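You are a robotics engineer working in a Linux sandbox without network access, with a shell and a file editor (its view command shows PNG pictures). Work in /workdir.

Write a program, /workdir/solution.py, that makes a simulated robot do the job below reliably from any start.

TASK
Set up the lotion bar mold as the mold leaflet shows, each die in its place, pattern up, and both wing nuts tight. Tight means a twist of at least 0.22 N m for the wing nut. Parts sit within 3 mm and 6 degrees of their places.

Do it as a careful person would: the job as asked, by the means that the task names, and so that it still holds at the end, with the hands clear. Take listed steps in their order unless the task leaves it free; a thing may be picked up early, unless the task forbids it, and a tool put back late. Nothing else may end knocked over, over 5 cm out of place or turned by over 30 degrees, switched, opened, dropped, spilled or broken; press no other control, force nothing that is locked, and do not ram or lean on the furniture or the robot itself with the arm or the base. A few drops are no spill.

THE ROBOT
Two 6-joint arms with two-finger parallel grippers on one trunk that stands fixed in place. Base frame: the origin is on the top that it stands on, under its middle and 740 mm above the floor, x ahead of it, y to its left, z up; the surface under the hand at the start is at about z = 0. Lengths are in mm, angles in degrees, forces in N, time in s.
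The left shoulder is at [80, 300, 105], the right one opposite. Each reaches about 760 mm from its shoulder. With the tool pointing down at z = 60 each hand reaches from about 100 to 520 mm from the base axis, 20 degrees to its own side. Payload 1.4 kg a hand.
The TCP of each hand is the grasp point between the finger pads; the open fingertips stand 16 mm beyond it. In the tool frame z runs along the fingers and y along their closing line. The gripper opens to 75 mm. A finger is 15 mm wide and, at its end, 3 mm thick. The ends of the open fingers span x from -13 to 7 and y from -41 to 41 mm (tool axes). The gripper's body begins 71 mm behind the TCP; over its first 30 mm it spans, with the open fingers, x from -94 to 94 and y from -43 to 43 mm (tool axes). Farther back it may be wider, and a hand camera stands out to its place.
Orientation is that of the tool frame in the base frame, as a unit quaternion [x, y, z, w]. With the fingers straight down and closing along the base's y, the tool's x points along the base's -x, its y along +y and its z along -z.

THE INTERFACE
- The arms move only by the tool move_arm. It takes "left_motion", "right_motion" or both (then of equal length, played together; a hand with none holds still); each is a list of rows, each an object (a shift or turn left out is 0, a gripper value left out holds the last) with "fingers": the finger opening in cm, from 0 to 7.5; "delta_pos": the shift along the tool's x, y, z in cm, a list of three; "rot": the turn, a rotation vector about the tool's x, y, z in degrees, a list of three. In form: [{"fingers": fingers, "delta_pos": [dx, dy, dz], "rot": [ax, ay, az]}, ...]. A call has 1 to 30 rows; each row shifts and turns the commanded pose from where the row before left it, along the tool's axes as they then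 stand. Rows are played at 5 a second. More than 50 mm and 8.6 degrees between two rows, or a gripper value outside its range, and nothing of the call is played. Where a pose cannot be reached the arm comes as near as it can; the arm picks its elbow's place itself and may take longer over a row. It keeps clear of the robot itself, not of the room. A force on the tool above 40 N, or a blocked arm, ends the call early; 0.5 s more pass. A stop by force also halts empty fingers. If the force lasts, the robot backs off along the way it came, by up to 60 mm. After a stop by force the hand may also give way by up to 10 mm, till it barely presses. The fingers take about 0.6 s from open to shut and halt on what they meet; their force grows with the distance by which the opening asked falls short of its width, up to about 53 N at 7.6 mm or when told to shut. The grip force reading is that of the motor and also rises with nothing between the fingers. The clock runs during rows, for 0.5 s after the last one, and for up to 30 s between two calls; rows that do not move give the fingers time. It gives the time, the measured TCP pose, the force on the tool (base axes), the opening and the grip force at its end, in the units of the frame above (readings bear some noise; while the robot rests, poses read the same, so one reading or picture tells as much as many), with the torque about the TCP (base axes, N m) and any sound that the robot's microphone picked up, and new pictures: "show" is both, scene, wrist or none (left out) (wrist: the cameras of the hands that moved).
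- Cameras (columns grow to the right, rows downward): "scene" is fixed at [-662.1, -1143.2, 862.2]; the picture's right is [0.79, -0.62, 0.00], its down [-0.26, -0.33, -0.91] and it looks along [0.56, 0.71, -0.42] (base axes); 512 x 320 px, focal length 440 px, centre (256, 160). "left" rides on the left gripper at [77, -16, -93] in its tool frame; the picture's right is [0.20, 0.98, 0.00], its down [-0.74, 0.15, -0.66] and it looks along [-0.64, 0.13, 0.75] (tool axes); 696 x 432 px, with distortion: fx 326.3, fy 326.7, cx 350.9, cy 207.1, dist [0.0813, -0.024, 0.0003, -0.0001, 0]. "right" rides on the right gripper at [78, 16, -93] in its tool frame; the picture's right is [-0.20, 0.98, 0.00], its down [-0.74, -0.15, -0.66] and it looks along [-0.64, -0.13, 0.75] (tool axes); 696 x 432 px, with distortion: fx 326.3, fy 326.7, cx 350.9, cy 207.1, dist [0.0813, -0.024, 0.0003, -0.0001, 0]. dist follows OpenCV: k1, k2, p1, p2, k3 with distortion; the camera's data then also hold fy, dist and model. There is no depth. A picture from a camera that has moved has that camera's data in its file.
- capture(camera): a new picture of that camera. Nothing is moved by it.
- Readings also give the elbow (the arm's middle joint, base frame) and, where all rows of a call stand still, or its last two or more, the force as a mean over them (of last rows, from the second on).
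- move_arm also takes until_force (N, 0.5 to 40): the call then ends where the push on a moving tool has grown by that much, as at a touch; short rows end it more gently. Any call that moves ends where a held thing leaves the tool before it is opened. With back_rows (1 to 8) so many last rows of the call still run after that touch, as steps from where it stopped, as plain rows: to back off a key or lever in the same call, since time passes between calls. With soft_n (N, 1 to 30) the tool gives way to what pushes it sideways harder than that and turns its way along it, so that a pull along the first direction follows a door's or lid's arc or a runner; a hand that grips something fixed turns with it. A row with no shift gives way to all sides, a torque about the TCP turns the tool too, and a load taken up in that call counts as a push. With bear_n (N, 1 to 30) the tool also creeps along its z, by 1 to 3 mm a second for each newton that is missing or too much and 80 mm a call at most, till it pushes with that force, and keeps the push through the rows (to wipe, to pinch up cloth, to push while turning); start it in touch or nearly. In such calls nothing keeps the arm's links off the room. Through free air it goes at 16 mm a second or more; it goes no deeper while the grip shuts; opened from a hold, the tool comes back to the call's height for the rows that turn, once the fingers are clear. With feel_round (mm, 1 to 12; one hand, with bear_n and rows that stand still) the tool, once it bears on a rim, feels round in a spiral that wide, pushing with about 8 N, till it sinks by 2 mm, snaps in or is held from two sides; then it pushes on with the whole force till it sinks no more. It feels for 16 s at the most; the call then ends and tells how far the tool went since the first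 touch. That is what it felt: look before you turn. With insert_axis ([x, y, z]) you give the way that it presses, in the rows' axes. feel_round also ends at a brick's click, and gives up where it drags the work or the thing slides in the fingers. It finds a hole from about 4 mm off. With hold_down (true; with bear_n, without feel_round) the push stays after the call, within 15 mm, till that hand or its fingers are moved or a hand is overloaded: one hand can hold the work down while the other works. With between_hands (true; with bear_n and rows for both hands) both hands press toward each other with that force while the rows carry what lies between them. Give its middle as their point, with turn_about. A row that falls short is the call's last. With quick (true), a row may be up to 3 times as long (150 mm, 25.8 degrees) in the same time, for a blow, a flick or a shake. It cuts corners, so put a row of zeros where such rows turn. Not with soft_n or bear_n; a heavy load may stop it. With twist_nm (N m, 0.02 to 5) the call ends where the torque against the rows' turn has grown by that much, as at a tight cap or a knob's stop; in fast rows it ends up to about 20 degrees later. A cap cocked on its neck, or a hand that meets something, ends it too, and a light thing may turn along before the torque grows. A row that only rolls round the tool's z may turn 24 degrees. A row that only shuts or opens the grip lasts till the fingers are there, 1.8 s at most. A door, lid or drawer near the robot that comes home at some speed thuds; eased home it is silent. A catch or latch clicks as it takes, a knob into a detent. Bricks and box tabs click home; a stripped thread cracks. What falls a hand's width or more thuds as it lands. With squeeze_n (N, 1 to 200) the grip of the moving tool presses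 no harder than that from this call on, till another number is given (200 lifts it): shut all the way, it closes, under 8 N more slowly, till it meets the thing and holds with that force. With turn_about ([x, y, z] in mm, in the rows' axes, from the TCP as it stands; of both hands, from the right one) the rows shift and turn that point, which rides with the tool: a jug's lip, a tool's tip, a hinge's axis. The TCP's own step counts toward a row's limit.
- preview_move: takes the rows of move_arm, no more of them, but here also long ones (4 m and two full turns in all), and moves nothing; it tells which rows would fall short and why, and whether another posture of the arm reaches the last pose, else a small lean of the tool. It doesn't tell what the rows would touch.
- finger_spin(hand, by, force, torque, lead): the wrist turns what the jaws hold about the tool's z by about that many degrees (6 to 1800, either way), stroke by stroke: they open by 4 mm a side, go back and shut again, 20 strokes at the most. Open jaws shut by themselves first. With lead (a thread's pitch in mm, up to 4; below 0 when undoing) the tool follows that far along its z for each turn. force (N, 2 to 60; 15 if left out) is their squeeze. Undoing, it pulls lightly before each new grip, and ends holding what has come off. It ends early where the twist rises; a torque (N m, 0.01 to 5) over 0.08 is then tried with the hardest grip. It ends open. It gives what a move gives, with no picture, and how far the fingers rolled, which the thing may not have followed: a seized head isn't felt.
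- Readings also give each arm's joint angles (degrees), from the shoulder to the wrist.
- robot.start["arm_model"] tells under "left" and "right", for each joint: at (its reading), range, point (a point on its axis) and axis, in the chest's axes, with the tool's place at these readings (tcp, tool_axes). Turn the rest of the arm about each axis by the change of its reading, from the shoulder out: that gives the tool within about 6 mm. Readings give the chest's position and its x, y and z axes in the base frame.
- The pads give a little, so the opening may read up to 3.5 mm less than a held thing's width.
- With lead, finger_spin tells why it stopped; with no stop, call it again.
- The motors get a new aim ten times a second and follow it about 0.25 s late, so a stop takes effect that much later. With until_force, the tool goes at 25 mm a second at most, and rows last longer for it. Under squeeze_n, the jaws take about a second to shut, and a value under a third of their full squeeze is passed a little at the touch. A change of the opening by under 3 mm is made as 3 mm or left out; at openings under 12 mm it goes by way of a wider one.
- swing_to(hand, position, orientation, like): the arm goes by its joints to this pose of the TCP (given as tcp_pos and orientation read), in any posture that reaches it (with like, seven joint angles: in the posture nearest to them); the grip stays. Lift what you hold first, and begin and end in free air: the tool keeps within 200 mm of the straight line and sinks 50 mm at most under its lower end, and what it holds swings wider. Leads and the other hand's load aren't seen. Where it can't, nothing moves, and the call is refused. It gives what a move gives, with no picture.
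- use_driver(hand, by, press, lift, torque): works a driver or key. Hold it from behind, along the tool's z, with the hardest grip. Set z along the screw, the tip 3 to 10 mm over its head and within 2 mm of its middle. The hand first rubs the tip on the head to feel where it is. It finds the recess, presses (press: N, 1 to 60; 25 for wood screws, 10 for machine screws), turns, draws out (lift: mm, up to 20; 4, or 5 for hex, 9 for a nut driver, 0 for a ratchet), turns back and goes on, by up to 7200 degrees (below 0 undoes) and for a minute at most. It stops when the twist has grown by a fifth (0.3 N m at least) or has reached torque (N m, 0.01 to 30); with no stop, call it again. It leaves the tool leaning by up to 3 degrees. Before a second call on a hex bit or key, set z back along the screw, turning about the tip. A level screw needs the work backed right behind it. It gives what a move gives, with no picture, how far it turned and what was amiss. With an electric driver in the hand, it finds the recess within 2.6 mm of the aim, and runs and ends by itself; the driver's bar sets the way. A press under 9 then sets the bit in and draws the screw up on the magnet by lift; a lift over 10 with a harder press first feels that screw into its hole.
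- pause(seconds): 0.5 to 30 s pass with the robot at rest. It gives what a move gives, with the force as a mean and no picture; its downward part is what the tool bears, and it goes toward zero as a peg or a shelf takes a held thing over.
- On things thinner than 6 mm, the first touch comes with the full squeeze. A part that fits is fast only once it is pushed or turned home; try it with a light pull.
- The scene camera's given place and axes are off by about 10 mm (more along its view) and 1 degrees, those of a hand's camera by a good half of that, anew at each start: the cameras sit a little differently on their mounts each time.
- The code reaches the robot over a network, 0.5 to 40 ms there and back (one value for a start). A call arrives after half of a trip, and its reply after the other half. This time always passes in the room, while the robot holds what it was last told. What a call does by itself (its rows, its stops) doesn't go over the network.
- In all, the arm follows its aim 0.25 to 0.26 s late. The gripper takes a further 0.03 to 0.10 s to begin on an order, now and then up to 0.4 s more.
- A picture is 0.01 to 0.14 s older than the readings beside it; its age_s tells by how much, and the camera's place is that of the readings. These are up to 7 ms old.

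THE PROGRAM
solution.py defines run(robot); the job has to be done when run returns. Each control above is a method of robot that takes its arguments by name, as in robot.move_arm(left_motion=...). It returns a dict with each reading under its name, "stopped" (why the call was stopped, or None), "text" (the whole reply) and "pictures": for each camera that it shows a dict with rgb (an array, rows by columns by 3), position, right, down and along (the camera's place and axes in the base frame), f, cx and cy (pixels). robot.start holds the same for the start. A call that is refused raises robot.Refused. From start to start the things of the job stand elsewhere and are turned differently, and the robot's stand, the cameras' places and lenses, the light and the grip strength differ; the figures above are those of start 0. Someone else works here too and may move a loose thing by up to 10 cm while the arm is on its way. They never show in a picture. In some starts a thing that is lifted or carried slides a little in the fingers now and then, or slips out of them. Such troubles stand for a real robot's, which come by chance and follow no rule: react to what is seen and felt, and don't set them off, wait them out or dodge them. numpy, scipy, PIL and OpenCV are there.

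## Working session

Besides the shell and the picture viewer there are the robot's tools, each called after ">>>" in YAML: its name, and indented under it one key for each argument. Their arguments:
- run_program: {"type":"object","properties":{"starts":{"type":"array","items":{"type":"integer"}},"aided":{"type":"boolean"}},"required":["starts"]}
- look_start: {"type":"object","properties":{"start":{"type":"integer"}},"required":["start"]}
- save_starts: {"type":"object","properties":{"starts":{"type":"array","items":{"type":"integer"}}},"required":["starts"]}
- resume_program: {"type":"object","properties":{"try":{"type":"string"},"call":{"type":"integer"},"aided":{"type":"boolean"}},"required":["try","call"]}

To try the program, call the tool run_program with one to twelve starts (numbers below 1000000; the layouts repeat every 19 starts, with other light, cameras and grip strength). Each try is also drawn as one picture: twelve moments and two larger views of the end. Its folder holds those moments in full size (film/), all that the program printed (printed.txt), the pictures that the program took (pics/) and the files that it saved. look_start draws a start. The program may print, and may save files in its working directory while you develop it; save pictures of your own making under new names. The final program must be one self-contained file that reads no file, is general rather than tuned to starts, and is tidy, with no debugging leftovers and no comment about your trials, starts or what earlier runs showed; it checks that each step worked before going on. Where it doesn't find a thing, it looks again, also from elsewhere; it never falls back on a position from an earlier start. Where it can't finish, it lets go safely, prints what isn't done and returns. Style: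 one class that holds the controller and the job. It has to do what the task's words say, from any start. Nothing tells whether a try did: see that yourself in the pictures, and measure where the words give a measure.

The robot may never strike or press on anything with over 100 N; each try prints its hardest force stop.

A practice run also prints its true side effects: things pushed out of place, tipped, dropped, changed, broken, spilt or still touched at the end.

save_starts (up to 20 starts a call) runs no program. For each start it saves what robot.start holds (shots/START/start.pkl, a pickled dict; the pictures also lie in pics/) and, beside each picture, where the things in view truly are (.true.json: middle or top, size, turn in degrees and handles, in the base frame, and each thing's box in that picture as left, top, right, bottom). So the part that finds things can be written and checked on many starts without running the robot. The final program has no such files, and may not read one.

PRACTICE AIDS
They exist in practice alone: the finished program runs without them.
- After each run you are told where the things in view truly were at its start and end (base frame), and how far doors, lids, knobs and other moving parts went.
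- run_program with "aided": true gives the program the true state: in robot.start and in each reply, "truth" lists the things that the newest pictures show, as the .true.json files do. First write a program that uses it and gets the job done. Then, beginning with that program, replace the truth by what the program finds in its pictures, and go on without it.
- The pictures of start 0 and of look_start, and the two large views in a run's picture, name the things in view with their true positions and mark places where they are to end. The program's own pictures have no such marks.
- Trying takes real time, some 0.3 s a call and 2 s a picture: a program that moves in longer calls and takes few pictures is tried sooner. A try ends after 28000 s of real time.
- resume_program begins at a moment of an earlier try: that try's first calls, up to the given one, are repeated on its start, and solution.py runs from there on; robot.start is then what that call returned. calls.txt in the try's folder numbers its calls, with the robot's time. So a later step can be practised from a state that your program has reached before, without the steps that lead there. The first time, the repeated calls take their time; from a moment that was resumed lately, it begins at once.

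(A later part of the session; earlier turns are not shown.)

```bash
cd /workdir && sed -n 1,420p src/e_job.py
```

```text
    # ------------------------------------------------------------ the plate

    def built(self):
        """The things on the plate, as (model, pose)."""
        return [(STUDS, self.plate)] + [(model, self.plate @ seat) for model, seat in self.placed]

    def in_hand(self, hand, view):
        """What the hand holds, as a list of (model, pose) at the time of the view."""
        if not self.held[hand]:
            return []
        model, grip = self.held[hand]
        return [(model, view.camera @ inv(self.mount[hand]) @ grip)]

    def follow_plate(self, view):
        """Fits the plate near where it was, or else the frame that hides it. Tells whether it is there."""
        held = self.in_hand(LEFT, view)
        marks = [(without(view, self.built() + held), PLATE, np.eye(4), 0)]
        for seat in [seat for model, seat in self.placed if model is FRAME]:
            marks.append((without(view, [thing for thing in self.built() if thing[0] in (STUDS, NUT)] + held), FRAME_OUTLINE, seat, 0.45))
        for (slack, reaches), (shown, model, seat, colourless) in product(((5, [8, 4]), (15, [32, 24, 16, 8, 4])), marks):
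            fitted = fit(shown, model, level(self.plate, PLATE_TOP) @ seat, [slack, slack, 0.7, 0.3, 0.3, 3],
                         reaches + [3, 2, 2], colourless=colourless)
            say('   plate', round(fitted.quality, 2), round(fitted.across, 2), round(fitted.seen, 2), log_pose(inv(self.plate @ seat) @ fitted.pose), model.name)
            if fitted.quality > 0.75 and fitted.across > 0.6 and fitted.seen > 0.04:
                self.plate = fitted.pose @ inv(seat)
                return True
        return False

    def find_plate(self):
        """Looks at the whole plate from above, wherever it has got to."""
        last = self.plate
        azimuth, radius = bearing(LEFT, last)
        for turn, shift in [(0, -20), (0, -60), (15, -20), (-15, -20), (0, 30), (0, -110)]:
            self.travel(LEFT, self.leaned(LEFT, polar_pose(LEFT, azimuth + turn, max(radius + shift, 160), 150, 4)))
            view = self.look(LEFT)
            bare = without(view, self.in_hand(LEFT, view))
            guesses = [turned_like(settle_fit(bare, PLATE_OUTLINE, guess, LYING).pose, last)
                       for _, guess in detect(bare, PLATE, PLATE_TOP, last[:2, 3] - 130, last[:2, 3] + 130)]
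            for self.plate in guesses + [last]:
                if self.follow_plate(view):
                    return
        raise RuntimeError('the plate is not to be found')

    def awkwardness(self, plate):
        """How far the plate is from lying across the left arm, in its easy reach and out of the right arm's way."""
        azimuth, radius = bearing(LEFT, plate)
        return (max(0, abs(wrap(yaw_of(plate) - azimuth - 90, 180)) - 6) + max(0, radius - 315, 250 - radius) / 2.5
                + 2 * max(0, -38 - azimuth) + max(0, 55 - self.off_plate(plate, [HANDOVER])) / 3)

    @staticmethod
    def off_plate(plate, points):
        """How far the nearest of the points is from the plate's outline."""
        return norm(np.maximum(abs(apply(inv(plate), points)) - PLATE.corners.max(0), 0)[:, :2], axis=1).min()

    def plan_drag(self):
        """The best straight drag by one stud, as tool poses. The plate trails like a cart on a pole."""
        height = max([0] + [seat[2, 3] + model.height for model, seat in self.placed]) + 20
        plans = []
        for side, heading in product((0, 180), range(-110, 111, 10)):
            stud = level(self.plate, PLATE_TOP) @ pose(yaw=side) @ pose(STUD_X)
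            step, path = (stud @ pose(yaw=heading))[:2, 0] * 10, [stud]
            for count in range(1, 21):
                swerve = np.degrees((path[-1][:2, 1] @ step) / POLE)
                path.append(pose(*step) @ path[-1] @ pose(yaw=swerve))
                plate = path[-1] @ pose(-STUD_X)
                if self.room_at(apply(plate, PLATE_OUTLINE.points[::4])).min() < min(3 * count, 12):
                    break
                crowding = max(0, 100 - self.off_plate(plate, [HANDOVER])) / 5
                plans.append((self.awkwardness(plate) + crowding + 0.1 * count, path[:]))
        for _, path in sorted(plans, key=lambda plan: plan[0]):
            ways = [[T @ pose(0, 0, height, roll) @ DOWN for T in path] for roll in range(0, 360, 30)]
            ways = [poses for poses in ways if all(self.off_foot(LEFT, T) for T in poses)]
            poses = min(ways, key=lambda way: abs(self.joints_for(LEFT, way[len(way) // 2])[5]), default=None)
            if poses and all(self.reaches(LEFT, T, 6) for T in (poses[0], poses[-1], poses[len(poses) // 2])):
                return poses
        raise RuntimeError('there is no room to move the plate')

    def set_plate(self):
        """Drags the plate by its studs till the left arm can do every step on it."""
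        for drags in range(8):
            if self.awkwardness(self.plate) < (20 if self.placed else max(9, 3 * drags)):
                return
            poses, before = self.plan_drag(), self.plate
            self.travel(LEFT, self.leaned(LEFT, pose(z=PLATE_TOP + STUD_HEIGHT + 25 - poses[0][2, 3]) @ poses[0]), 50)
            if self.follow_plate(self.look(LEFT)) and apart(self.plate, before) < 8 and self.straight(LEFT, poses[0], step=15):
                self.set_fingers(LEFT, 0)
                if self.gap(LEFT) > 3:
                    for _ in range(2 * self.straight(LEFT, *poses[1:], step=8)):
                        lag = poses[-1][:3, 3] - self.tool(LEFT)[:3, 3]
                        self.straight(LEFT, pose(*0.6 * lag) @ self.aimed(LEFT), step=5)
                    state(self, LEFT, poses[-1], 'dragged')
                    self.plate = level(self.tool(LEFT) @ inv(poses[0]) @ before, PLATE_TOP)
                    self.relax(LEFT)
                self.set_fingers(LEFT, 50)
            say('planned', self.plate[:3, 3], yaw_of(self.plate), self.awkwardness(self.plate))
            self.find_plate()
            say('found', self.plate[:3, 3], yaw_of(self.plate), self.awkwardness(self.plate))
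        raise RuntimeError('the plate cannot be brought within reach')

    # ------------------------------------------------------------ fetching parts

    @staticmethod
    def rest_height(view, model, T):
        """The height of what a loose part stands on: the table, or else its tray."""
        ring = np.array([(x, y, 0) for x, y in product(np.linspace(-1, 1, 9), repeat=2) if 1 in (abs(x), abs(y))])
        pixels = project(view, apply(inv(view.camera) @ level(T, 0), ring * (abs(model.corners).max(0) + 8)))
        if sample(membership(view, 'table') * view.clear, pixels).sum() > 0.45 * sample(view.clear, pixels).sum():
            return 0.0
        return min(0.0, RAIL_TOP, key=lambda z: abs(z - T[2, 3])) if model is FRAME else TRAY_TOP

    def spot(self, hand, view, model, region=WORKSPACE):
        """The poses of the loose parts of this kind that stand upright in the view."""
        view = without(view, self.built() + [(PLATE, self.plate)])
        poses = []
        for rough in self.candidates(view, model, RAIL_TOP if model is FRAME else TRAY_TOP / 2, region):
            guess = level(rough.pose, self.rest_height(view, model, rough.pose))
            fitted = fit(view, model, guess, [8, 8, 1, 0.5, 0.5, 5], [4, 3, 2], start=rough.pose)
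            say('   spot', model.name, round(fitted.quality, 2), round(fitted.seen, 2), rough.pose[:3, 3], fitted.pose[:3, 3], round(yaw_of(fitted.pose), 1))
            if fitted.quality > 0.68 and not (model.kind == 'die' and shows_pocket(view, fitted.pose)):
                poses.append(level(fitted.pose, guess[2, 3]))
        return poses

    def search(self, model):
        """Looks for a loose part from lookout after lookout, the last good one first. None if it only lies astray."""
        for turn in 0, 15, -15:
            for hand in (LEFT, RIGHT) if model in (WALL, FRAME) else (RIGHT, LEFT):
                self.park(OTHER[hand])
                for lookout in self.lookouts[hand]:
                    self.travel(hand, self.leaned(hand, polar_pose(hand, lookout[0] + turn, *lookout[1:])), OPEN)
                    view = self.look(hand)
                    poses = self.spot(hand, view, model)
                    if poses:
                        self.lookouts[hand].sort(key=lambda other: other != lookout)
                        return min(poses, key=lambda T: bearing(hand, T)[1])
                    if model.kind in RESTS and self.lost is None:
                        self.lost = next(iter(blobs_on_table(self.sift(hand, view, model)[0], model)), None)
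            if self.lost is not None:
                return None
        raise RuntimeError(f'no {model.name} is to be found')

    def is_clear(self, T, gap, margin=4, others=()):
        """Whether a gripper at this pose keeps off the robot's post, the mold and other things."""
        points = apply(T, gripper_points(gap))
        for model, place in self.built() + [(PLATE, self.plate), *others]:
            local = apply(inv(place), points)
            for solid in model.solids:
                low, high = solid.corners.min(0) - [margin, margin, 99], solid.corners.max(0) + [margin, margin, margin / 4]
                if ((local > low) & (local < high)).all(1).any():
                    return False
        return norm(points[:, :2], axis=1).min() > POST_RADIUS

    def plan_grip(self, hand, model, T, seat=None):
        """The tool's pose in the part's frame for taking it at T, and for the seat if one is given."""
        height, turn, shift, _, opening = GRIPS[model.kind]
        steepest = 30 if seat is None or model is FRAME else 0 if model is WALL else 12
        for pitch in sorted(range(-steepest, steepest + 1, 6), key=abs):
            options = []
            for flip in (0, 180):
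                grip = pose(0, 0, height, turn + flip) @ DOWN @ pose(shift) @ tilt(y=pitch)
                margin = min(joint_margin(self.joints_for(hand, pose(z=z) @ T @ grip)) for z in (0, 25))
                if seat is not None:
                    margin = min(margin, max(joint_margin(self.joints_for(hand, way @ grip)) for way in self.ways(model, seat)))
                options.append((margin, grip))
            for margin, grip in sorted(options, key=lambda option: -option[0]):
                if margin > 4 and self.is_clear(T @ grip, opening):
                    return grip
        return None

    def ways(self, model, seat, lift=0):
        """The poses that a part may have at its seat, `lift` above it."""
        return [self.plate @ seat @ pose(z=lift, yaw=turn) for turn in range(0, 360, model.period)]

    def refit_held(self, hand, view, fresh=False):
        """Fits the held part in the tool frame. Tells whether it is there.

        In a fresh grip it may be off to any side; later it can only slide down or pivot between the pads.
        """
        model, grip = self.held[hand]
        pads = view.camera @ inv(self.mount[hand]) @ PADS
        spread = [1.5, 0.4, 0.8, 0.5, 1, 0.7] if fresh else [0.3, 0.3, 1.5, 0.4, 1.5, 0.5]

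        def slid(x, z, pitch):
            return fit(view, altered(model, lowest=model.lowest if fresh else -1), pads @ exp_pose([x, 0, z, 0, pitch, 0]) @ inv(PADS) @ grip,
                       spread, [4, 3, 2, 2], colourless=0.45, axes=inv(grip) @ PADS, around=self.built())

        best = still = slid(0, 0, 0)
        if still.usable < 15:
            return False
        if still.across < 0.6 or still.quality < 0.7:
            slides = product((0, -2.5, 2.5, -5, 5), [0], (0, -4, 4)) if fresh else product([0], (0, 2.5, -2.5, 5, 8), (0, -4, 4))
            for slide in sorted(slides, key=norm)[1:]:
                other = slid(*slide)
                if other.hits >= still.hits and other.quality + other.across > best.quality + best.across + 0.08:
                    best = other
                if best.quality > 0.92 and best.across > 0.85:
                    break
            say('   held sought')
        say('   held', 'fresh' * fresh, round(best.quality, 2), round(best.across, 2), log_pose(inv(pads) @ best.pose @ inv(grip) @ PADS), self.gap(hand))
        if best.quality > 0.6:
            self.held[hand] = model, PADS @ inv(pads) @ best.pose
        return best.quality > 0.6

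    def pick(self, hand, model, T, seat=None):
        """Takes the part that was seen at T. Tells whether the hand now holds it."""
        width, opening = GRIPS[model.kind][3:]
        self.park(OTHER[hand])
        for _ in range(4):
            grip = self.plan_grip(hand, model, T, seat)
            if grip is None:
                return False
            above = self.leaned(hand, pose(z=model.height + 35 - grip[2, 3]) @ T @ grip)
            self.travel(hand, above, OPEN)
            poses = self.spot(hand, self.look(hand), model, (T[:2, 3] - 120, T[:2, 3] + 120))
            if not poses:
                return False
            seen = min(poses, key=lambda other: apart(other, T))
            if model.period == 180:
                seen = turned_like(seen, T)
            moved, T = apart(seen, T) > 8 or abs(wrap(yaw_of(seen) - yaw_of(T))) > 6, seen
            if not moved:
                break
        else:
            return False
        self.straight(hand, pose(z=model.height + 21 - grip[2, 3]) @ T @ grip, step=10, fingers=opening)
        self.straight(hand, T @ grip, step=10)
        self.settle(hand, T @ grip, 0.7)
        state(self, hand, T @ grip, 'at part')
        self.set_fingers(hand, 0)
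        state(self, hand, T @ grip, 'gripped')
        if abs(self.gap(hand) - width) < 3:
            self.held[hand] = model, inv(grip)
            self.refit_held(hand, self.look(hand), fresh=True)
            self.straight(hand, pose(z=22) @ T @ grip, step=8)
            if self.refit_held(hand, self.look(hand)):
                return True
            self.straight(hand, T @ grip, step=8)
        self.release(hand, opening)
        return False

    def release(self, hand, opening):
        """Opens the fingers and draws them off what they held."""
        self.held[hand] = None
        self.set_fingers(hand, opening)
        self.straight(hand, self.aimed(hand) @ pose(z=-26), step=10)

    def free_spot(self, hand, model, grip, rest, handy):
        """A `handy` pose on bare table, lying as `rest` does, at which a hand can set a part down, or None."""
        spine = [[x, 0, 0] for x in np.linspace(-1, 1, 7) * max(model.radius - 35, 0)]
        options = []
        for x, y, turn in product(range(120, 440, 15), range(-100, 121 if hand == RIGHT else 500, 15), (0, 20, -20, 40, -40, 70, -70, 100, -100)):
            T = pose(x, y, 0, bearing(hand, pose(x, y))[0] + turn - yaw_of(rest @ grip @ DOWN)) @ rest
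            points = apply(T, spine)
            room = min(self.room_at(points).min(), self.off_plate(self.plate, points), 60)
            reach = max(bearing(side, T)[1] for side in (LEFT, hand))
            if room > 32 and reach < 400 and bearing(LEFT, T)[1] > 210 and np.hypot(x, y) > 155:
                options.append((max(reach - 360, 0) / 4 + max(210 - np.hypot(x, y), 0) / 2.5 + reach / 100 + abs(turn) / 20 - room, T))
        options.sort(key=lambda option: option[0])
        spots = (T for margin, (_, T) in product((14, 4), options) if self.reaches(hand, T @ grip, margin)
                 and self.has_room(hand, T @ grip) and self.is_clear(T @ grip, OPEN, 12))
        return next(filter(handy, islice(spots, 400)), None)

    def has_room(self, hand, T):
        """Whether the gripper's body at this pose keeps off its own arm's foot, and is low only over bare table."""
        points = gripper_points(OPEN)
        body = apply(T, points[points[:, 2] < -40])
        low = body[body[:, 2] < 35]
        return self.off_foot(hand, T) and (not len(low) or low[:, 2].min() > 2 and self.room_at(low).min() > 0)

    def set_down(self, hand, rest=np.eye(4), handy=lambda T: True, grip=None):
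        """Sets a hand's part down on bare table, and tells where."""
        model, grip = self.held[hand][0], inv(self.held[hand][1]) if grip is None else grip
        for _ in range(5):
            T = self.free_spot(hand, model, grip, rest, handy)
            if T is None:
                break
            self.travel(hand, self.leaned(hand, pose(z=55) @ T @ grip))
            view = self.look(hand)
            self.refit_held(hand, view)
            view = without(view, self.in_hand(hand, view) + self.built())
            footprint = np.array(list(product(*np.linspace(-1, 1, 9) * (abs(model.corners[:, :2]).max(0)[:, None] + 8), [0])))
            pixels = project(view, apply(inv(view.camera) @ level(T, 0), footprint))
            say('   footprint', (sample(view.clear, pixels) > 0.99).sum(), sample((1 - membership(view, 'table')) * view.clear, pixels).sum())
            if sample((1 - membership(view, 'table')) * view.clear, pixels).sum() < 8 and self.lower(hand, T @ grip, 9) < 10:
                self.release(hand, min(self.gap(hand) + 22, OPEN))
                return T
            cv2.circle(self.room, ((T[:2, 3] - TABLE[0]) / GRAIN).astype(int).tolist(), 12, 0, -1)
        raise RuntimeError(f'there is no room to set the {model.name} down')

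    def fetch(self, model, seat):
        """Gets a part into the left hand."""
        def handy(T):
            return self.plan_grip(LEFT, model, T, seat) is not None

        for _ in range(8):
            T = None if self.lost is None else self.recover(model)
            if T is None and (T := self.search(model)) is None:
                continue
            if not handy(T) or bearing(LEFT, T)[1] > 400 and model not in (WALL, FRAME):
                hands = [hand for hand in (RIGHT, LEFT) if self.plan_grip(hand, model, T) is not None]
                if not hands:
                    raise RuntimeError(f'the {model.name} lies where no hand can grip it')
                if not self.pick(hands[0], model, T):
                    self.lost = T
                    continue
                T = self.set_down(hands[0], handy=handy)
            if self.pick(LEFT, model, T, seat):
                return
            self.lost = T
        raise RuntimeError(f'the {model.name} cannot be picked up')

    # ------------------------------------------------------------ parts that have fallen

    def sift(self, hand, view, model):
        """The view without the parts of a model's colour that stand as they should, and the loose ones among those."""
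        loose = [(other, T) for other in (WALL, FRAME, DIVIDER, NUT, *DIES.values()) if other.colour == model.colour
                 for T in self.spot(hand, view, other)]
        return without(view, [thing for thing in self.built() + loose if thing[0].colour == model.colour], 2), loose

    def view_from_above(self, hand, place, height, roll=0):
        azimuth, radius = bearing(hand, place)
        self.travel(hand, self.leaned(hand, polar_pose(hand, azimuth, max(radius - height / 5, 160), height, 0, roll)), OPEN)
        return self.look(hand)

    @staticmethod
    def rest_of(model, T):
        """The way of lying that is nearest to this pose."""
        return max(RESTS[model.kind], key=lambda rest: rest[0] @ T[2, :3])

    def examine(self, hand, model, place):
        """Looks at a fallen part from three sides. Gives its pose, or None, and the parts that stand by."""
        views, others = zip(*(self.sift(hand, self.view_from_above(hand, place, 170 if model is WALL else 120, roll), model)
                              for roll in (-75, 0, 75)))
        T = locate(views, model, place, [rest[0] for rest in RESTS[model.kind]])
        if T is not None:
            T = pattern_up(views, T) if model.kind == 'die' else top_up(T) if model is WALL else T
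        return T, sum(others, [])

    def tumbles(self, hand, model, T, others=()):
        """Ways to grip a part at T and to lay it down again, the best first.

        Each is (turns still needed, grip, width, how it will lie). To turn it, the tool comes in tipped one way
        about the line of the grip, and leaves it tipped the other way.
        """
        now, floor, options = self.rest_of(model, T), apply(T, model.corners)[:, 2].min(), []
        thick = 0 if model is NUT else ((model.corners - model.middle) @ now[0]).max()
        for (axis, height, width), sign, rest, pitch in product(HANDLES[model.kind], (1, -1), RESTS[model.kind], PITCHES):
            across, (up, turns, early), turning = T[:3, :3] @ axis * sign, rest, rest is not now
            if abs(across[2]) > 0.6 or abs(axis @ up) > 0.1 or turning and turns >= now[1]:
                continue
            side = np.cross(Z, across) / norm(across[:2])
            grip = np.eye(4)
            grip[:3, :3] = np.c_[side, across, np.cross(side, across)] @ tilt(y=-pitch)[:3, :3]
            tall = turning * ((model.corners - model.middle) @ up).max()
            spot = apply(T, height * Z + OFF_CENTRE[model.kind] * tall * up)
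            grip[:3, 3] = spot - 11 * grip[:3, 2]
            lean = np.degrees(np.arctan2(*(T[:3, :3] @ up @ grip[:3, [0, 2]] * [1, -1])))
            early = np.clip(lean, -early, early) * turning
            lie = np.eye(4)
            lie[:3, :3] = (DOWN @ tilt(y=lean - early))[:3, :3] @ grip[:3, :3].T @ T[:3, :3]
            lie[:3, 3] = -lie[:3, :3] @ model.middle * [1, 1, 0] - (model.corners @ lie[2, :3]).min() * Z
            tip = apply(grip, FINGER_SOLIDS[0])[:, 2].min()
            deepest = max(floor + 0.5, spot[2] - 7)
            for depth in np.arange(deepest, max(spot[2] + thick * (not turning) - 4, deepest + 1), 3):
                target = pose(z=depth - tip) @ grip
                if (self.reaches(hand, target, 4) and self.has_room(hand, target)
                        and apply(lie @ inv(T) @ target, gripper_points(OPEN))[:, 2].min() > 0
                        and self.is_clear(target, width + 12, 1.5, others)):
                    cost = max(abs(pitch), abs(lean - early)) + 60 * abs(across[2]) + 2 * (depth - deepest + tall)
                    options.append((turns, cost, inv(T) @ target, width, lie))
                    break
        return [(turns, *rest) for turns, _, *rest in sorted(options, key=lambda option: option[:2])]

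    def grab(self, hand, model, T, grip, width):
        """Takes a part that lies anyhow, with the fingertips down on what it lies on. Tells whether it is held."""
        target = T @ grip
        self.travel(hand, self.leaned(hand, pose(z=45) @ target), min(width + 14, OPEN))
        self.lower(hand, target, 2)
        self.set_fingers(hand, 0)
        state(self, hand, target, 'grabbed')
        if abs(self.gap(hand) - width) > 3.5:
            self.release(hand, min(width + 14, OPEN))
            return False
        self.held[hand] = model, inv(pose(z=max(target[2, 3] - self.tool(hand)[2, 3], 0)) @ self.tool(hand)) @ T
        self.straight(hand, pose(z=45) @ self.aimed(hand), step=6)
        self.refit_held(hand, self.look(hand), fresh=True)
        return True

    def pass_wall(self):
        """Holds out a wall that lay on its side, for the right hand to take it by its top. Tells whether it has."""
        self.travel(LEFT, GIVING)
        self.refit_held(LEFT, self.look(LEFT))
        wall, grip = top_up(self.tool(LEFT) @ self.held[LEFT][1]), pose(z=42) @ DOWN @ pose(68)
        self.travel(RIGHT, turned_like(wall, pose()) @ grip @ pose(z=-45), 45)
        fitted = fit(self.look(RIGHT), altered(WALL, lowest=-1), wall, [6, 6, 6, 2, 2, 2], [32, 24, 16, 8, 4, 3, 2], colourless=0.3)
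        say('  pass', round(fitted.quality, 2), log_pose(inv(wall) @ fitted.pose))
        wall = fitted.pose if fitted.quality > 0.5 else wall
        target = turned_like(wall, pose()) @ grip
        if self.straight(RIGHT, target, step=8):
            self.settle(RIGHT, target, 1)
            self.set_fingers(RIGHT, 0)
        state(self, RIGHT, target, 'taken')
        if abs(self.gap(RIGHT) - GRIPS['wall'].width) > 3:
            self.release(RIGHT, 45)
            self.park(RIGHT)
            return False
        self.held[RIGHT] = WALL, inv(target) @ wall
        self.release(LEFT, OPEN)
        self.park(LEFT)
        self.refit_held(RIGHT, self.look(RIGHT), fresh=True)
        return True

    def turn_over(self, hand, model, T, others):
        """Moves a fallen part to bare table, turned a step nearer to upright if that can be done. Tells where it is."""
        for turns, grip, width, lie in self.tumbles(hand, model, T, others)[:8]:
            handy = partial(self.is_nearer, model, turns)
            if self.free_spot(hand, model, grip, lie, handy) is not None:
                say('  tumble', turns, (T @ grip)[2, :3], (lie @ grip)[2, :3], lie[2, :3], width)
                if not self.grab(hand, model, T, grip, width):
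                    return T
```

```bash
cd /workdir && sed -n 420,620p src/e_job.py && cat src/f_nut.py src/g_run.py src/z_end.py
```

```text
                    return T
                if model is WALL and turns and hand == LEFT and self.pass_wall():
                    return self.set_down(RIGHT, handy=partial(self.is_nearer, model, 0))
                return self.set_down(hand, lie, handy, grip)
        raise RuntimeError(f'the {model.name} lies where no hand can grip it')

    def recover(self, model):
        """Looks where a part was lost and stands it up again. Gives its pose, or None if it is not there."""
        for _ in range(10):
            place, self.lost = self.lost, None
            hand = LEFT if bearing(LEFT, place)[1] < max(410, bearing(RIGHT, place)[1]) else RIGHT
            self.park(OTHER[hand])
            for roll in 0, 70, -70:
                view, loose = self.sift(hand, self.view_from_above(hand, place, 170, roll), model)
                fallen = blobs_on_table(view, model) if model.kind in RESTS else []
                seen = [(T, True) for other, T in loose if other is model] + [(T, False) for T in fallen]
                T, upright = min(seen, key=lambda thing: apart(thing[0], place), default=(None, True))
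                if T is not None and apart(T, place) < 160:
                    break
            if upright:
                return T
            if apart(T, place) > 80:
                self.lost = T
                continue
            T, others = self.examine(hand, model, T)
            if T is None:
                return None
            say('STRAY', self.robot.n, hand, apply(T, model.middle), T[2, :3], [t for t in truths(self, model.kind.replace("wall", "side wall")) if t[2]])
            self.lost = self.turn_over(hand, model, T, others)
        raise RuntimeError(f'the {model.name} cannot be stood up again')

    def is_nearer(self, model, turns, T):
        """Whether the left hand can go on with a part that is laid down at T."""
        if not turns:
            return self.plan_grip(LEFT, model, level(T, 0)) is not None
        up = T[:3, :3] @ self.rest_of(model, T)[0]
        fallen = pose(*T[:3, 3]) @ exp_pose([0, 0, 0, *np.degrees(np.cross(up, Z))]) @ pose(*-T[:3, 3]) @ T
        fallen[2, 3] -= apply(fallen, model.corners)[:, 2].min()
        return any(option[0] < turns or model is WALL for option in self.tumbles(LEFT, model, fallen))

    # ------------------------------------------------------------ fitting parts

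    def measure(self, seat, trim=np.eye(4)):
        """Where the held part is from its seat, in the plate's axes, and whether the camera showed the plate."""
        view = self.look(LEFT)
        self.refit_held(LEFT, view)
        sure = self.follow_plate(view)
        held = self.in_hand(LEFT, view)[0][1] @ trim
        return log_pose(inv(self.plate @ pose(*seat[:3, 3])) @ held @ pose(yaw=-yaw_of(seat))), sure

    def corrected(self, aim, change):
        """An aim that moves the held part by `change` more, in the plate's axes and about its own origin."""
        origin = pose(*(aim @ self.held[LEFT][1])[:3, 3], yaw_of(self.plate))
        return origin @ exp_pose(change) @ inv(origin) @ aim

    def line_up(self, seat, hover):
        """Brings the held part to `hover` from its seat. Gives the seat, turned as the part is."""
        for attempt in range(3):
            if attempt:
                self.find_plate()
            model, grip = self.held[LEFT]
            way = max(self.ways(model, seat), key=lambda T: joint_margin(self.joints_for(LEFT, T @ inv(grip))))
            if not self.reaches(LEFT, way @ inv(grip), 0):
                break
            seat = inv(self.plate) @ way
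            self.travel(LEFT, self.leaned(LEFT, self.plate @ pose(*hover) @ pose(z=18) @ seat @ inv(grip)))
            for _ in range(2):
                miss, sure = self.measure(seat)
                say('  miss', miss, sure)
                if not sure:
                    break
                self.straight(LEFT, self.corrected(self.aimed(LEFT), [*hover, 0, 0, 0] - miss), step=6)
            else:
                return seat
        raise RuntimeError(f'the {model.name} cannot be brought over its place')

    def touch_rim(self, seat, rim):
        """Rests the held part on the rim beside its seat. That tells its distance better than the camera does.

        Gives the step from the part's pose as it is seen to its true one.
        """
        model, hover, free = self.held[LEFT][0], self.aimed(LEFT), self.lag(LEFT)
        self.straight(LEFT, pose(z=-9) @ hover, step=3)
        view = self.look(LEFT)
        self.refit_held(LEFT, view)
        sure = self.follow_plate(view) and self.lag(LEFT) > free + 2
        seen = self.in_hand(LEFT, view)[0][1]
        resting = self.plate @ level(inv(self.plate) @ seen, seat[2, 3] + rim)
        fitted = fit(view, altered(model, lowest=-1), resting, [3, 0.5, 0.02, 0.5, 12 / model.radius, 0.5], [6, 4, 3, 2],
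                     colourless=0.45, around=[(other, pose(z=-3) @ T) for other, T in self.built()])
        trim = inv(seen) @ fitted.pose
        say('  trim', log_pose(trim), self.reply['left_contact_force'][2], round(self.lag(LEFT) - free, 1), sure, fitted.quality)
        self.straight(LEFT, pose(z=4) @ hover, pose(z=1) @ hover, step=6)
        return trim if sure and fitted.quality > 0.6 and norm(trim[:3, 3]) < 5.5 else np.eye(4)

    def tap_in(self, seat, goal, trim):
        """Taps the held part on a ledge, aiming at a goal that lies below it, till it passes. Gives its miss."""
        model = self.held[LEFT][0]
        aim = self.corrected(self.aimed(LEFT), goal - self.measure(seat, trim)[0])
        depth = (aim @ self.held[LEFT][1])[2, 3]
        underside = apply(pose(yaw=yaw_of(seat)), model.corners * [1, 1, 0])
        wanted = apply(exp_pose(goal), underside)[:, 2]
        leading = underside[wanted < wanted.min() + 1]
        for dx, dy in TAPS:
            rocking = [self.corrected(aim, [0, 0, 0, *lean, 0]) for lean in ROCKING if model is FRAME]
            self.straight(LEFT, pose(z=9) @ aim, aim, *rocking, step=3)
            miss = self.measure(seat, trim)[0]
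            left = apply(exp_pose(miss), leading)[:, 2].max() - wanted.min()
            say('  tap', np.array([dx, dy]), miss - goal, round(left, 1), self.reply['left_contact_force'][2])
            if left < TAP_DEPTH - 2:
                return miss
            self.straight(LEFT, pose(z=9) @ aim)
            aim = self.corrected(aim, (goal + [dx, dy, 0, 0, 0, 0] - miss) * [0.8, 0.8, 0, 0.6, 0.6, 0.8])
            aim[2, 3] += depth - (aim @ self.held[LEFT][1])[2, 3]
        raise RuntimeError(f'the {model.name} does not go into its place')

    def insert(self, model, seat, ledges, aside):
        """Takes the held part past the ledges over its seat, pushes it home and lets go. Gives the seat and the grip."""
        seat = self.line_up(seat, (*aside, ledges[0] + 3))
        free = self.lag(LEFT)
        trim = self.touch_rim(seat, ledges[0]) if any(aside) else np.eye(4)
        # A wall goes in with the end under the camera first, and is slid against the end of its groove.
        near = np.sign(self.tool(LEFT)[:3, 0] @ self.plate[:3, 0])
        slant = np.array([-4 * near, 0, 4.9, 0, 3 * near, 0]) * (model is WALL)
        for ledge in ledges:
            miss = self.tap_in(seat, slant + [0, 0, ledge - TAP_DEPTH, 0, 0, 0], trim)
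        if model is WALL:
            slid = self.corrected(self.aimed(LEFT), [3.5 * near - miss[0], 0, 0, 0, 0, 0])
            self.straight(LEFT, slid, self.corrected(slid, -slant * [0, 0, 1, 0, 1, 0]), step=1.5)
            miss = self.measure(seat, trim)[0]
            say('  slid', miss, self.reply['left_contact_force'])
        for push in (miss[2] + 3, 6, 9):
            self.straight(LEFT, pose(z=self.lag(LEFT) - free - push) @ self.aimed(LEFT), step=5)
            miss = self.measure(seat, trim)[0]
            say('  home', miss, self.reply['left_contact_force'], round(self.lag(LEFT) - free, 1))
            if miss[2] < 1.5:
                break
        if miss[2] > min(ledges[-1] / 2, 5):
            raise RuntimeError(f'the {model.name} sticks on its way in')
        self.ease_off(LEFT, free)
        grip = inv(self.held[LEFT][1])
        self.release(LEFT, GRIPS[model.kind].width + 8)
        return seat, grip

    def leans(self, view, seat):
        """Whether a wall leans outward in its groove. The dies keep it from leaning inward."""
        def look_at(angle):
            fitted = fit(view, top_face(WALL), wall @ tilt(x=angle), [1, 1, 1, 2, 0.3, 0.5], [6, 4, 3, 2])
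            tipped = fitted.quality > 0.65 and apply(inv(wall) @ fitted.pose, [0, 0, WALL.height])[1] < -4
            return fitted.quality + 0.3 * slot_contrast(view, fitted.pose) - 0.2 * tipped, tipped

        wall = self.plate @ seat
        return max(map(look_at, (0, 6, 11)))[1]

    def stand_wall_up(self, seat):
        """Nudges a leaning wall upright with the shut fingers."""
        pushes = [[self.plate @ seat @ pose(0, -y, WALL.height + 8, turn) @ DOWN for y in (23, 8)] for turn in (0, 180)]
        start, end = max(pushes, key=lambda push: joint_margin(self.joints_for(LEFT, push[0])))
        self.travel(LEFT, pose(z=15) @ start, 0)
        self.settle(LEFT, pose(z=15) @ start, 0.7)
        there = pose(z=-15) @ self.aimed(LEFT)
        self.straight(LEFT, there, end @ inv(start) @ there, there, step=3)

    def is_seated(self, model, seat):
        """Looks whether the part that was just let go of sits in its place, and sets right any wall that leans."""
        station, things = self.aimed(LEFT), self.placed + [(model, seat)]
        walls = [place for other, place in things if other is WALL and model in (WALL, DIVIDER)]
        self.set_fingers(LEFT, OPEN)
        for nudges_left in range(3, -1, -1):
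            view = self.look(LEFT)
            self.follow_plate(without(view, [(model, self.plate @ seat)]))
            leaning = [wall for wall in walls if self.leans(view, wall)]
            if not leaning or not nudges_left:
                break
            say('LEANING', self.robot.n)
            self.stand_wall_up(leaning[0])
            self.travel(LEFT, station, OPEN)
        fitted = fit(view, top_face(model), self.plate @ seat, [1, 1, 3, 0.7, 0.7, 1], [12, 8, 4, 3, 2, 2])
        miss = log_pose(inv(self.plate @ seat) @ fitted.pose)
        say('  seated', round(fitted.quality, 2), round(fitted.seen, 2), miss)
        return not leaning and fitted.quality > 0.5 and self.is_home(model, miss)

    @staticmethod
    def is_home(model, miss):
        """Whether a part with this miss from its seat is down in it."""
        return norm(miss[:2]) < 2.8 and apply(exp_pose(miss), model.corners * [1, 1, 0])[:, 2].max() < 3.6

    def steps(self, colours):
        """The parts in the leaflet's order: model, seat, heights of the ledges over it, and where the rim is felt."""
        return ([(DIES[colour], pose(x), [BOSS_HEIGHT], (0, 3)) for colour, x in zip(colours, BOSS_X)]
                + [(WALL, pose(0, side * GROOVE_Y, -GROOVE_DEPTH, 90 + 90 * side), [GROOVE_DEPTH], (0, 3 * side)) for side in (-1, 1)]
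                + [(DIVIDER, pose(x, yaw=90), [DIVIDER.height], (-6 * np.sign(x), 0)) for x in SLOT_X]
                + [(FRAME, pose(z=DIVIDER.height), [STUD_HEIGHT - DIVIDER.height, FRAME.height], (0, 0))]
                + [(NUT, pose(x, 0, THREAD_TOP, 90), [STUD_HEIGHT - THREAD_TOP], (0, 0)) for x in (-STUD_X, STUD_X)])

    # ------------------------------------------------------------ the wing nuts

    def roll(self, angle, step, lead=0.0, **options):
        """Turns the left tool about its own z by `step` degrees a row, advancing by `lead` for each turn."""
        start = self.aimed(LEFT)
        path = [start @ pose(z=lead * part / 360, yaw=part) for part in np.linspace(0, angle, int(abs(angle) / step) + 2)[1:]]
        return self.play(LEFT, [motor_pose(LEFT, T, self.errors[LEFT]) for T in path], **options)

    def stroke(self, T, sense=1):
        """How far the left wrist can screw in (or out, for a sense of -1) from this pose, up to half a turn."""
        return next((angle - 10 for angle in range(-10, 181, 10) if not self.reaches(LEFT, T @ pose(yaw=sense * angle), 4)), 180)

    def twist(self):
        return self.reply['left_ft_torque'][2]

    def take_nut(self, index, sense=1):
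        """Shuts the fingers on a nut on its stud, with the wrist wound back. Gives its height over the frame."""
        for attempt in range(6):
            if attempt > 2:
                self.find_plate()
            guess = max(self.ways(NUT, self.placed[index][1]), key=lambda T: self.stroke(T @ HUB_GRIP, sense))
            here, target = self.aimed(LEFT), level(guess) @ HUB_GRIP
            far = apart(here, target) > 8 or here[2, 3] > target[2, 3] + 15
            if far:
                self.travel(LEFT, self.leaned(LEFT, pose(z=25) @ target), CLEAR_OF_WINGS)
            else:
                back = self.joints_for(LEFT, here)[5] - self.joints_for(LEFT, target)[5]
                self.roll(back + wrap(yaw_of(here) - yaw_of(target) - back), 20, quick=True)
            view = self.look(LEFT)
            before = self.plate
            self.follow_plate(view)
            guess = level(self.plate @ inv(before) @ guess)
            fitted = max((fit(view, NUT, guess @ pose(yaw=turn), [3, 3, 2, 0.7, 0.7, 15], [16, 12, 8, 4, 3, 2, 2])
                          for turn in (0, 25, -25)), key=lambda result: result.quality)
            say('  nut', round(fitted.quality, 2), (inv(self.plate) @ fitted.pose)[:3, 3], log_pose(inv(guess) @ fitted.pose)[[2, 5]], [t for t in truths(self, 'nut') if t[0][2] > 40])
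            if fitted.quality < 0.45:
                continue
            seat = inv(self.plate) @ fitted.pose
            self.placed[index] = NUT, pose(*self.placed[index][1][:2, 3], seat[2, 3], yaw_of(seat))
            target = level(fitted.pose) @ HUB_GRIP
            if not self.reaches(LEFT, target, 3):
                continue
            if far:
                self.straight(LEFT, target, step=8)
            self.settle(LEFT, target, 0.8)
            self.set_fingers(LEFT, 0)
            if abs(self.gap(LEFT) - GRIPS['nut'].width) < 3:
                return seat[2, 3] - FRAME_TOP
            self.set_fingers(LEFT, CLEAR_OF_WINGS)
        raise RuntimeError('a wing nut cannot be gripped on its stud')

    def turn_nut(self, index, angle, step, lead=THREAD_PITCH, **options):
        """Screws the gripped nut in, or out for an angle below 0. Tells whether it went all the way."""
        before = yaw_of(self.tool(LEFT))
        done = self.roll(angle, step, lead, **options)
        self.placed[index] = NUT, self.placed[index][1] @ pose(yaw=yaw_of(self.tool(LEFT)) - before)
        say('  turned', round(angle, 1), round(wrap(before - yaw_of(self.tool(LEFT))), 1), self.twist(), self.gap(LEFT), [(t[0][2], t[1]) for t in truths(self, 'nut')], [t[3] for t in truths(self, 'frame')], [t[1] for t in truths(self, 'plate')])
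        return done

    def run_down(self, index):
        """Spins a nut down till it is a little above the frame, which one nut alone would tip up."""
        for _ in range(24):
            height = self.take_nut(index)
            if height > 3.2:
                angle = min(self.stroke(self.aimed(LEFT)), (height - 2.6) * 360 / THREAD_PITCH)
                press = 4 if height > 7 else 0  # helps it into the thread
                self.turn_nut(index, angle, 20, THREAD_PITCH + press, quick=True, twist_nm=0.35)
            self.set_fingers(LEFT, CLEAR_OF_WINGS)
            if height <= 3.2:
                return
        raise RuntimeError('a wing nut does not run down its thread')

    def screw_in(self, index):
        """Turns a nut in slowly till it resists, and keeps hold of it."""
        for _ in range(10):
            self.take_nut(index)
            if not self.turn_nut(index, self.stroke(self.aimed(LEFT)), 3, twist_nm=0.35):
                return
            self.set_fingers(LEFT, CLEAR_OF_WINGS)
        raise RuntimeError('a wing nut does not come to rest')

    def back_off(self, index, angle):
        """Undoes a nut by this angle. At each grip the fingers first slide round the hub till they meet the wings."""
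        while angle > 0:
            self.set_fingers(LEFT, CLEAR_OF_WINGS)
            self.take_nut(index, -1)
            turn = min(angle + WING_PLAY, self.stroke(self.aimed(LEFT), -1))
            self.turn_nut(index, -turn, 6)
            angle -= max(turn - WING_PLAY, 10)
        self.set_fingers(LEFT, CLEAR_OF_WINGS)

    def tighten(self, index):
        """Screws a nut in, then winds up the wrist step by step till it bears a firm twist at rest."""
        for _ in range(4):
            self.screw_in(index)
            twists = [0]
            for _ in range(min(25, self.stroke(self.aimed(LEFT)) // 2)):
                self.turn_nut(index, 1.5, 2)
                twists.append(self.twist())
                if twists[-1] > FULL_TWIST or sum(twist > FIRM_TWIST for twist in twists) > 7:
                    break
            self.set_fingers(LEFT, CLEAR_OF_WINGS)
            if twists[-1] > FIRM_TWIST:
                return
        raise RuntimeError('a wing nut does not get tight')

    def clamp(self):
        """Tightens the nuts by turns. The frame rocks on the walls, so it is levelled first."""
        first, second = (index for index, (model, _) in enumerate(self.placed) if model is NUT)
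        self.screw_in(second)
        self.back_off(second, 110)
        for index in first, second, first:
            say('TIGHTEN', index)
            self.tighten(index)

    # ------------------------------------------------------------ the whole job

    def put_in(self, model, seat, ledges, aside):
        """Fetches a part and seats it, starting over if it is lost or will not go in."""
        for attempts_left in range(7, -1, -1):
            new_grip = not self.held[LEFT]
            try:
                if new_grip:
                    self.set_plate()
                    self.fetch(model, seat)
                checkpoint(self, f'got{len(self.placed)}', False)
                turned, grip = self.insert(model, seat, ledges, aside)
                if self.is_seated(model, turned):
                    self.placed.append((model, turned))
                    return
                if not self.grab(LEFT, model, self.plate @ turned, grip, GRIPS[model.kind].width):
                    self.lost = self.plate @ turned
                raise RuntimeError(f'the {model.name} does not sit in its place')
            except RuntimeError as error:
                say('TROUBLE', self.robot.n, error)
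                if not attempts_left:
                    raise
                if self.held[RIGHT] or not new_grip:
                    self.let_go()
                self.find_plate()

    def let_go(self):
        """Empties both hands: on bare table if there is room, or else gently on whatever is below."""
        for hand in RIGHT, LEFT:
            with suppress(RuntimeError):
                if self.held[hand]:
                    self.lost = self.set_down(hand)
            with suppress(RuntimeError):
                if self.held[hand]:
                    self.straight(hand, pose(z=5 - self.aimed(hand)[2, 3]) @ self.aimed(hand), step=5, until_force=10)
                    self.lost = self.tool(hand)
                    self.release(hand, min(self.gap(hand) + 10, OPEN))
        self.park(RIGHT)

    def withdraw(self):
        """Takes both hands clear of the work."""
        for hand in RIGHT, LEFT:
            with suppress(RuntimeError, self.robot.Refused):
                self.let_go()
                self.park(hand)

    def run(self):
        try:
            self.get_bearings()
            colours = self.read_leaflet()
            say('ORDER', colours)
            self.surveys = {hand: [] for hand in OTHER}
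            for step in self.steps(colours):
                checkpoint(self, f'at{len(self.placed)}', False); say('=====', step[0].name)
                self.put_in(*step)
                if step[0] is NUT:
                    self.run_down(len(self.placed) - 1)
            checkpoint(self, 'clamp', False)
            self.clamp()
            print('The mold is set up and both wing nuts are tight.')
        except (RuntimeError, self.robot.Refused) as error:
            missing = [model.name for model, *_ in self.steps(DIES)[len(self.placed):]]
            print(f'Not done: {error}. Not in place: {", ".join(missing) or "nothing"}. The wing nuts are not tight.')
        self.withdraw()


def run(robot):
    MoldJob(robot).run()
```

```bash
cd /workdir && cat dev/hook.py dev/x6.py dev/x1.py dev/sub.py dev/l5.py
```

```text
# ======== dev hooks
import pickle as _pk, time as _time
class Tap:
    """logs every call and reply"""
    def __init__(s, robot):
        s._r = robot; s.start = robot.start; s.Refused = robot.Refused; s.n = 0; s.tag = ''; s.extra = None; s.truth = []
        s.f = open('log.pk', 'wb'); s.put('start', {}, robot.start)
    def put(s, name, kw, rep):
        d = {k: v for k, v in rep.items() if k not in ('pictures', 'arm_model')}
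        d['pictures'] = {c: {**p, 'rgb': cv2.imencode('.png', p['rgb'])[1]} for c, p in rep.get('pictures', {}).items() if c != 'scene'}
        d.update(call=name, kw=kw, n=s.n, tag=s.tag); _pk.dump(d, s.f); s.f.flush()
    def __getattr__(s, name):
        def f(**kw):
            rep = getattr(s._r, name)(**kw); s.n += 1; s.truth = rep.get('truth', getattr(s, 'truth', []) if 'truth' in vars(s) else []); s.put(name, kw, rep); return rep
        return f

import glob as _glob, os as _os, traceback as _tb
np.set_printoptions(suppress=True, linewidth=200, precision=2)
_LOG = open('dev.txt', 'a') if _os.path.basename(_os.getcwd()) not in ('dev', 'workdir', 'src') else None
def say(*a):
    print(*a, file=_LOG, flush=True)
def _models():
    return {m.name: m for m in [PLATE, WALL, FRAME, DIVIDER, NUT, STUDS, *DIES.values()]}
class _P(_pk.Pickler):
    def persistent_id(s, o):
        return o.name if isinstance(o, SimpleNamespace) and hasattr(o, 'solids') else None
class _U(_pk.Unpickler):
    def persistent_load(s, n): return _models()[n]
def checkpoint(job, name, keep_views=True):
    d = {k: v for k, v in vars(job).items() if k not in ('robot', 'reply')}
    for h in d['surveys']:
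        for v in d['surveys'][h]: v.members = {}
    if not keep_views: d['surveys'] = {h: [] for h in d['surveys']}
    _P(open(f'ck_{job.robot.n}_{name}.pkl', 'wb')).dump((job.robot.n, d)); say('CHECKPOINT', job.robot.n, name, 't', job.reply['time'])
def upgrade(job):
    job.errors = {h: e if len(e) == 19 else np.insert(e, 8, [0, 0]) for h, e in job.errors.items()}
def restore(robot, path):
    job = MoldJob.__new__(MoldJob); job.robot = robot; robot.n, d = _U(open(_glob.glob('/workdir/runs/' + path)[0], 'rb')).load(); job.lost = None; vars(job).update(d); upgrade(job)
    job.reply = robot.pause(seconds=0.5)
    for h in job.aim:
        d = log_pose(inv(job.aim[h]) @ read_tool(job.reply, h))
        if norm(d[3:]) > 3 or norm(d[:3]) > 8: job.aim[h] = read_tool(job.reply, h); say('aim reset', h, d)
    return job
def truths(job, name):
    return [(t['centre'], t['yaw'], t['tilt'], t['foot_top_z']) for t in job.robot.truth if name in t['name']]
def state(job, h, T=None, note=''):
    r = job.reply; t = job.tool(h)
    say(note, 'n', job.robot.n, 'pos', t[:3, 3], 'lag', (log_pose(inv(T) @ t) if T is not None else log_pose(inv(job.aimed(h)) @ t)), 'F', np.array(r[h + '_contact_force']), 'M', np.array(r[h + '_ft_torque']), 'gap', r[h + '_finger_gap'], r[h + '_grip_force'], r['stopped'] or '')
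def guarded(f):
    def run(robot):
        try: f(Tap(robot))
        except Exception: say(_tb.format_exc()); print('FAILED')
    return run
def draw(view, things, name, sc=2, crop=None):
    im = cv2.resize((255 * np.clip(view.light, 0, 1) ** .42).astype(np.uint8), None, fx=sc, fy=sc, interpolation=cv2.INTER_CUBIC)
    for m, T in things:
        S = inv(view.camera) @ T
        for a in project(view, apply(S, outline(m, inv(S)[:3, 3], True)[0])):
            x, y = np.round((a + .5) * sc - .5).astype(int)
            if x >= 0 and y >= 0: im[y:y + 2, x:x + 2] = (255, 0, 255)
    cv2.imwrite(name + '.png', im[::-1, ::-1, ::-1])
_look = MoldJob.look
def _snap_look(job, hand):
    view = _look(job, hand); view.n = job.robot.n
    if _LOG:
        d = {k: v for k, v in vars(job).items() if k in ('held', 'plate', 'placed', 'errors', 'mount', 'cast', 'nominal', 'aim')}
        d['reply'] = {k: v for k, v in job.reply.items() if k not in ('pictures', 'arm_model')}
        with open('snap.pk', 'ab') as f: _P(f).dump((job.robot.n, hand, d))
    return view
MoldJob.look = _snap_look
@guarded
def run(robot):
    job=restore(robot,'041_start33/ck_293_got3.pkl')
    model,seat=job.steps(('yellow','pink','green'))[3][:2]
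    home=job.aimed(LEFT)
    for where in ('tray',60,0),('table',),('tray',70,12),('tray',40,25),('plate',):
        try:
            if where[0]=='tray': job.travel(LEFT,job.leaned(LEFT,pose(z=where[1])@home@tilt(x=where[2])))
            elif where[0]=='table': job.travel(LEFT,polar_pose(LEFT,-65,260,120,20,30))
            else: job.travel(LEFT,max((T@inv(job.held[LEFT][1]) for T in job.ways(model,pose(0,-45,85)@level(seat,0)@tilt(x=15))),key=lambda T:joint_margin(job.joints_for(LEFT,T))))
            job.held[LEFT]=None; job.set_fingers(LEFT,75); robot.pause(seconds=1); job.lost=job.tool(LEFT)
            job.look(LEFT); say('DROPPED',where,robot.n,truths(job,'side wall')); checkpoint(job,'drop',False)
            for k in range(2):
                try: job.find_plate(); job.fetch(model,seat); say('FETCHED',robot.n); break
                except RuntimeError as e:
                    say('TROUBLE',robot.n,e); job.let_go()
                    if k==1: raise
        except RuntimeError as e:
            say('ERROR',robot.n,e); return
@guarded
def run(robot):
    MoldJob(robot).run()
def sub(f,a,b,n=1):
    f='/workdir/src/'+f; s=open(f).read(); assert s.count(a)>=1,(f,a); assert n is None or s.count(a)==n,(f,a,s.count(a)); open(f,'w').write(s.replace(a,b))
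from rp import *
import rp
rp.say=lambda *a:None
run='043_start33';S=snaps(run);ims=[]
for n in 332,453:
    ss=[s for s in S if s[0]<=n][-3:]; vs=[]
    for s in ss:
        job,h,v=replay(run,s); vs.append(job.sift(h,v,WALL)[0])
    T=locate(vs,WALL,blobs_on_table(vs[1],WALL)[0],[Z,Y,-Y]); print(apply(T,WALL.middle),T[2,:3])
    row=[]
    for v in vs:
        f=fit(v,altered(WALL,lowest=-1),T,[.01]*6,[3],colourless=.3)
        row.append(crop(show(v,[f],2),v,T,2,280,250,(0,0,23))[::-1,::-1])
    ims.append(np.hstack(row))
cv2.imwrite('/workdir/g.png',np.vstack(ims)[...,::-1])
```

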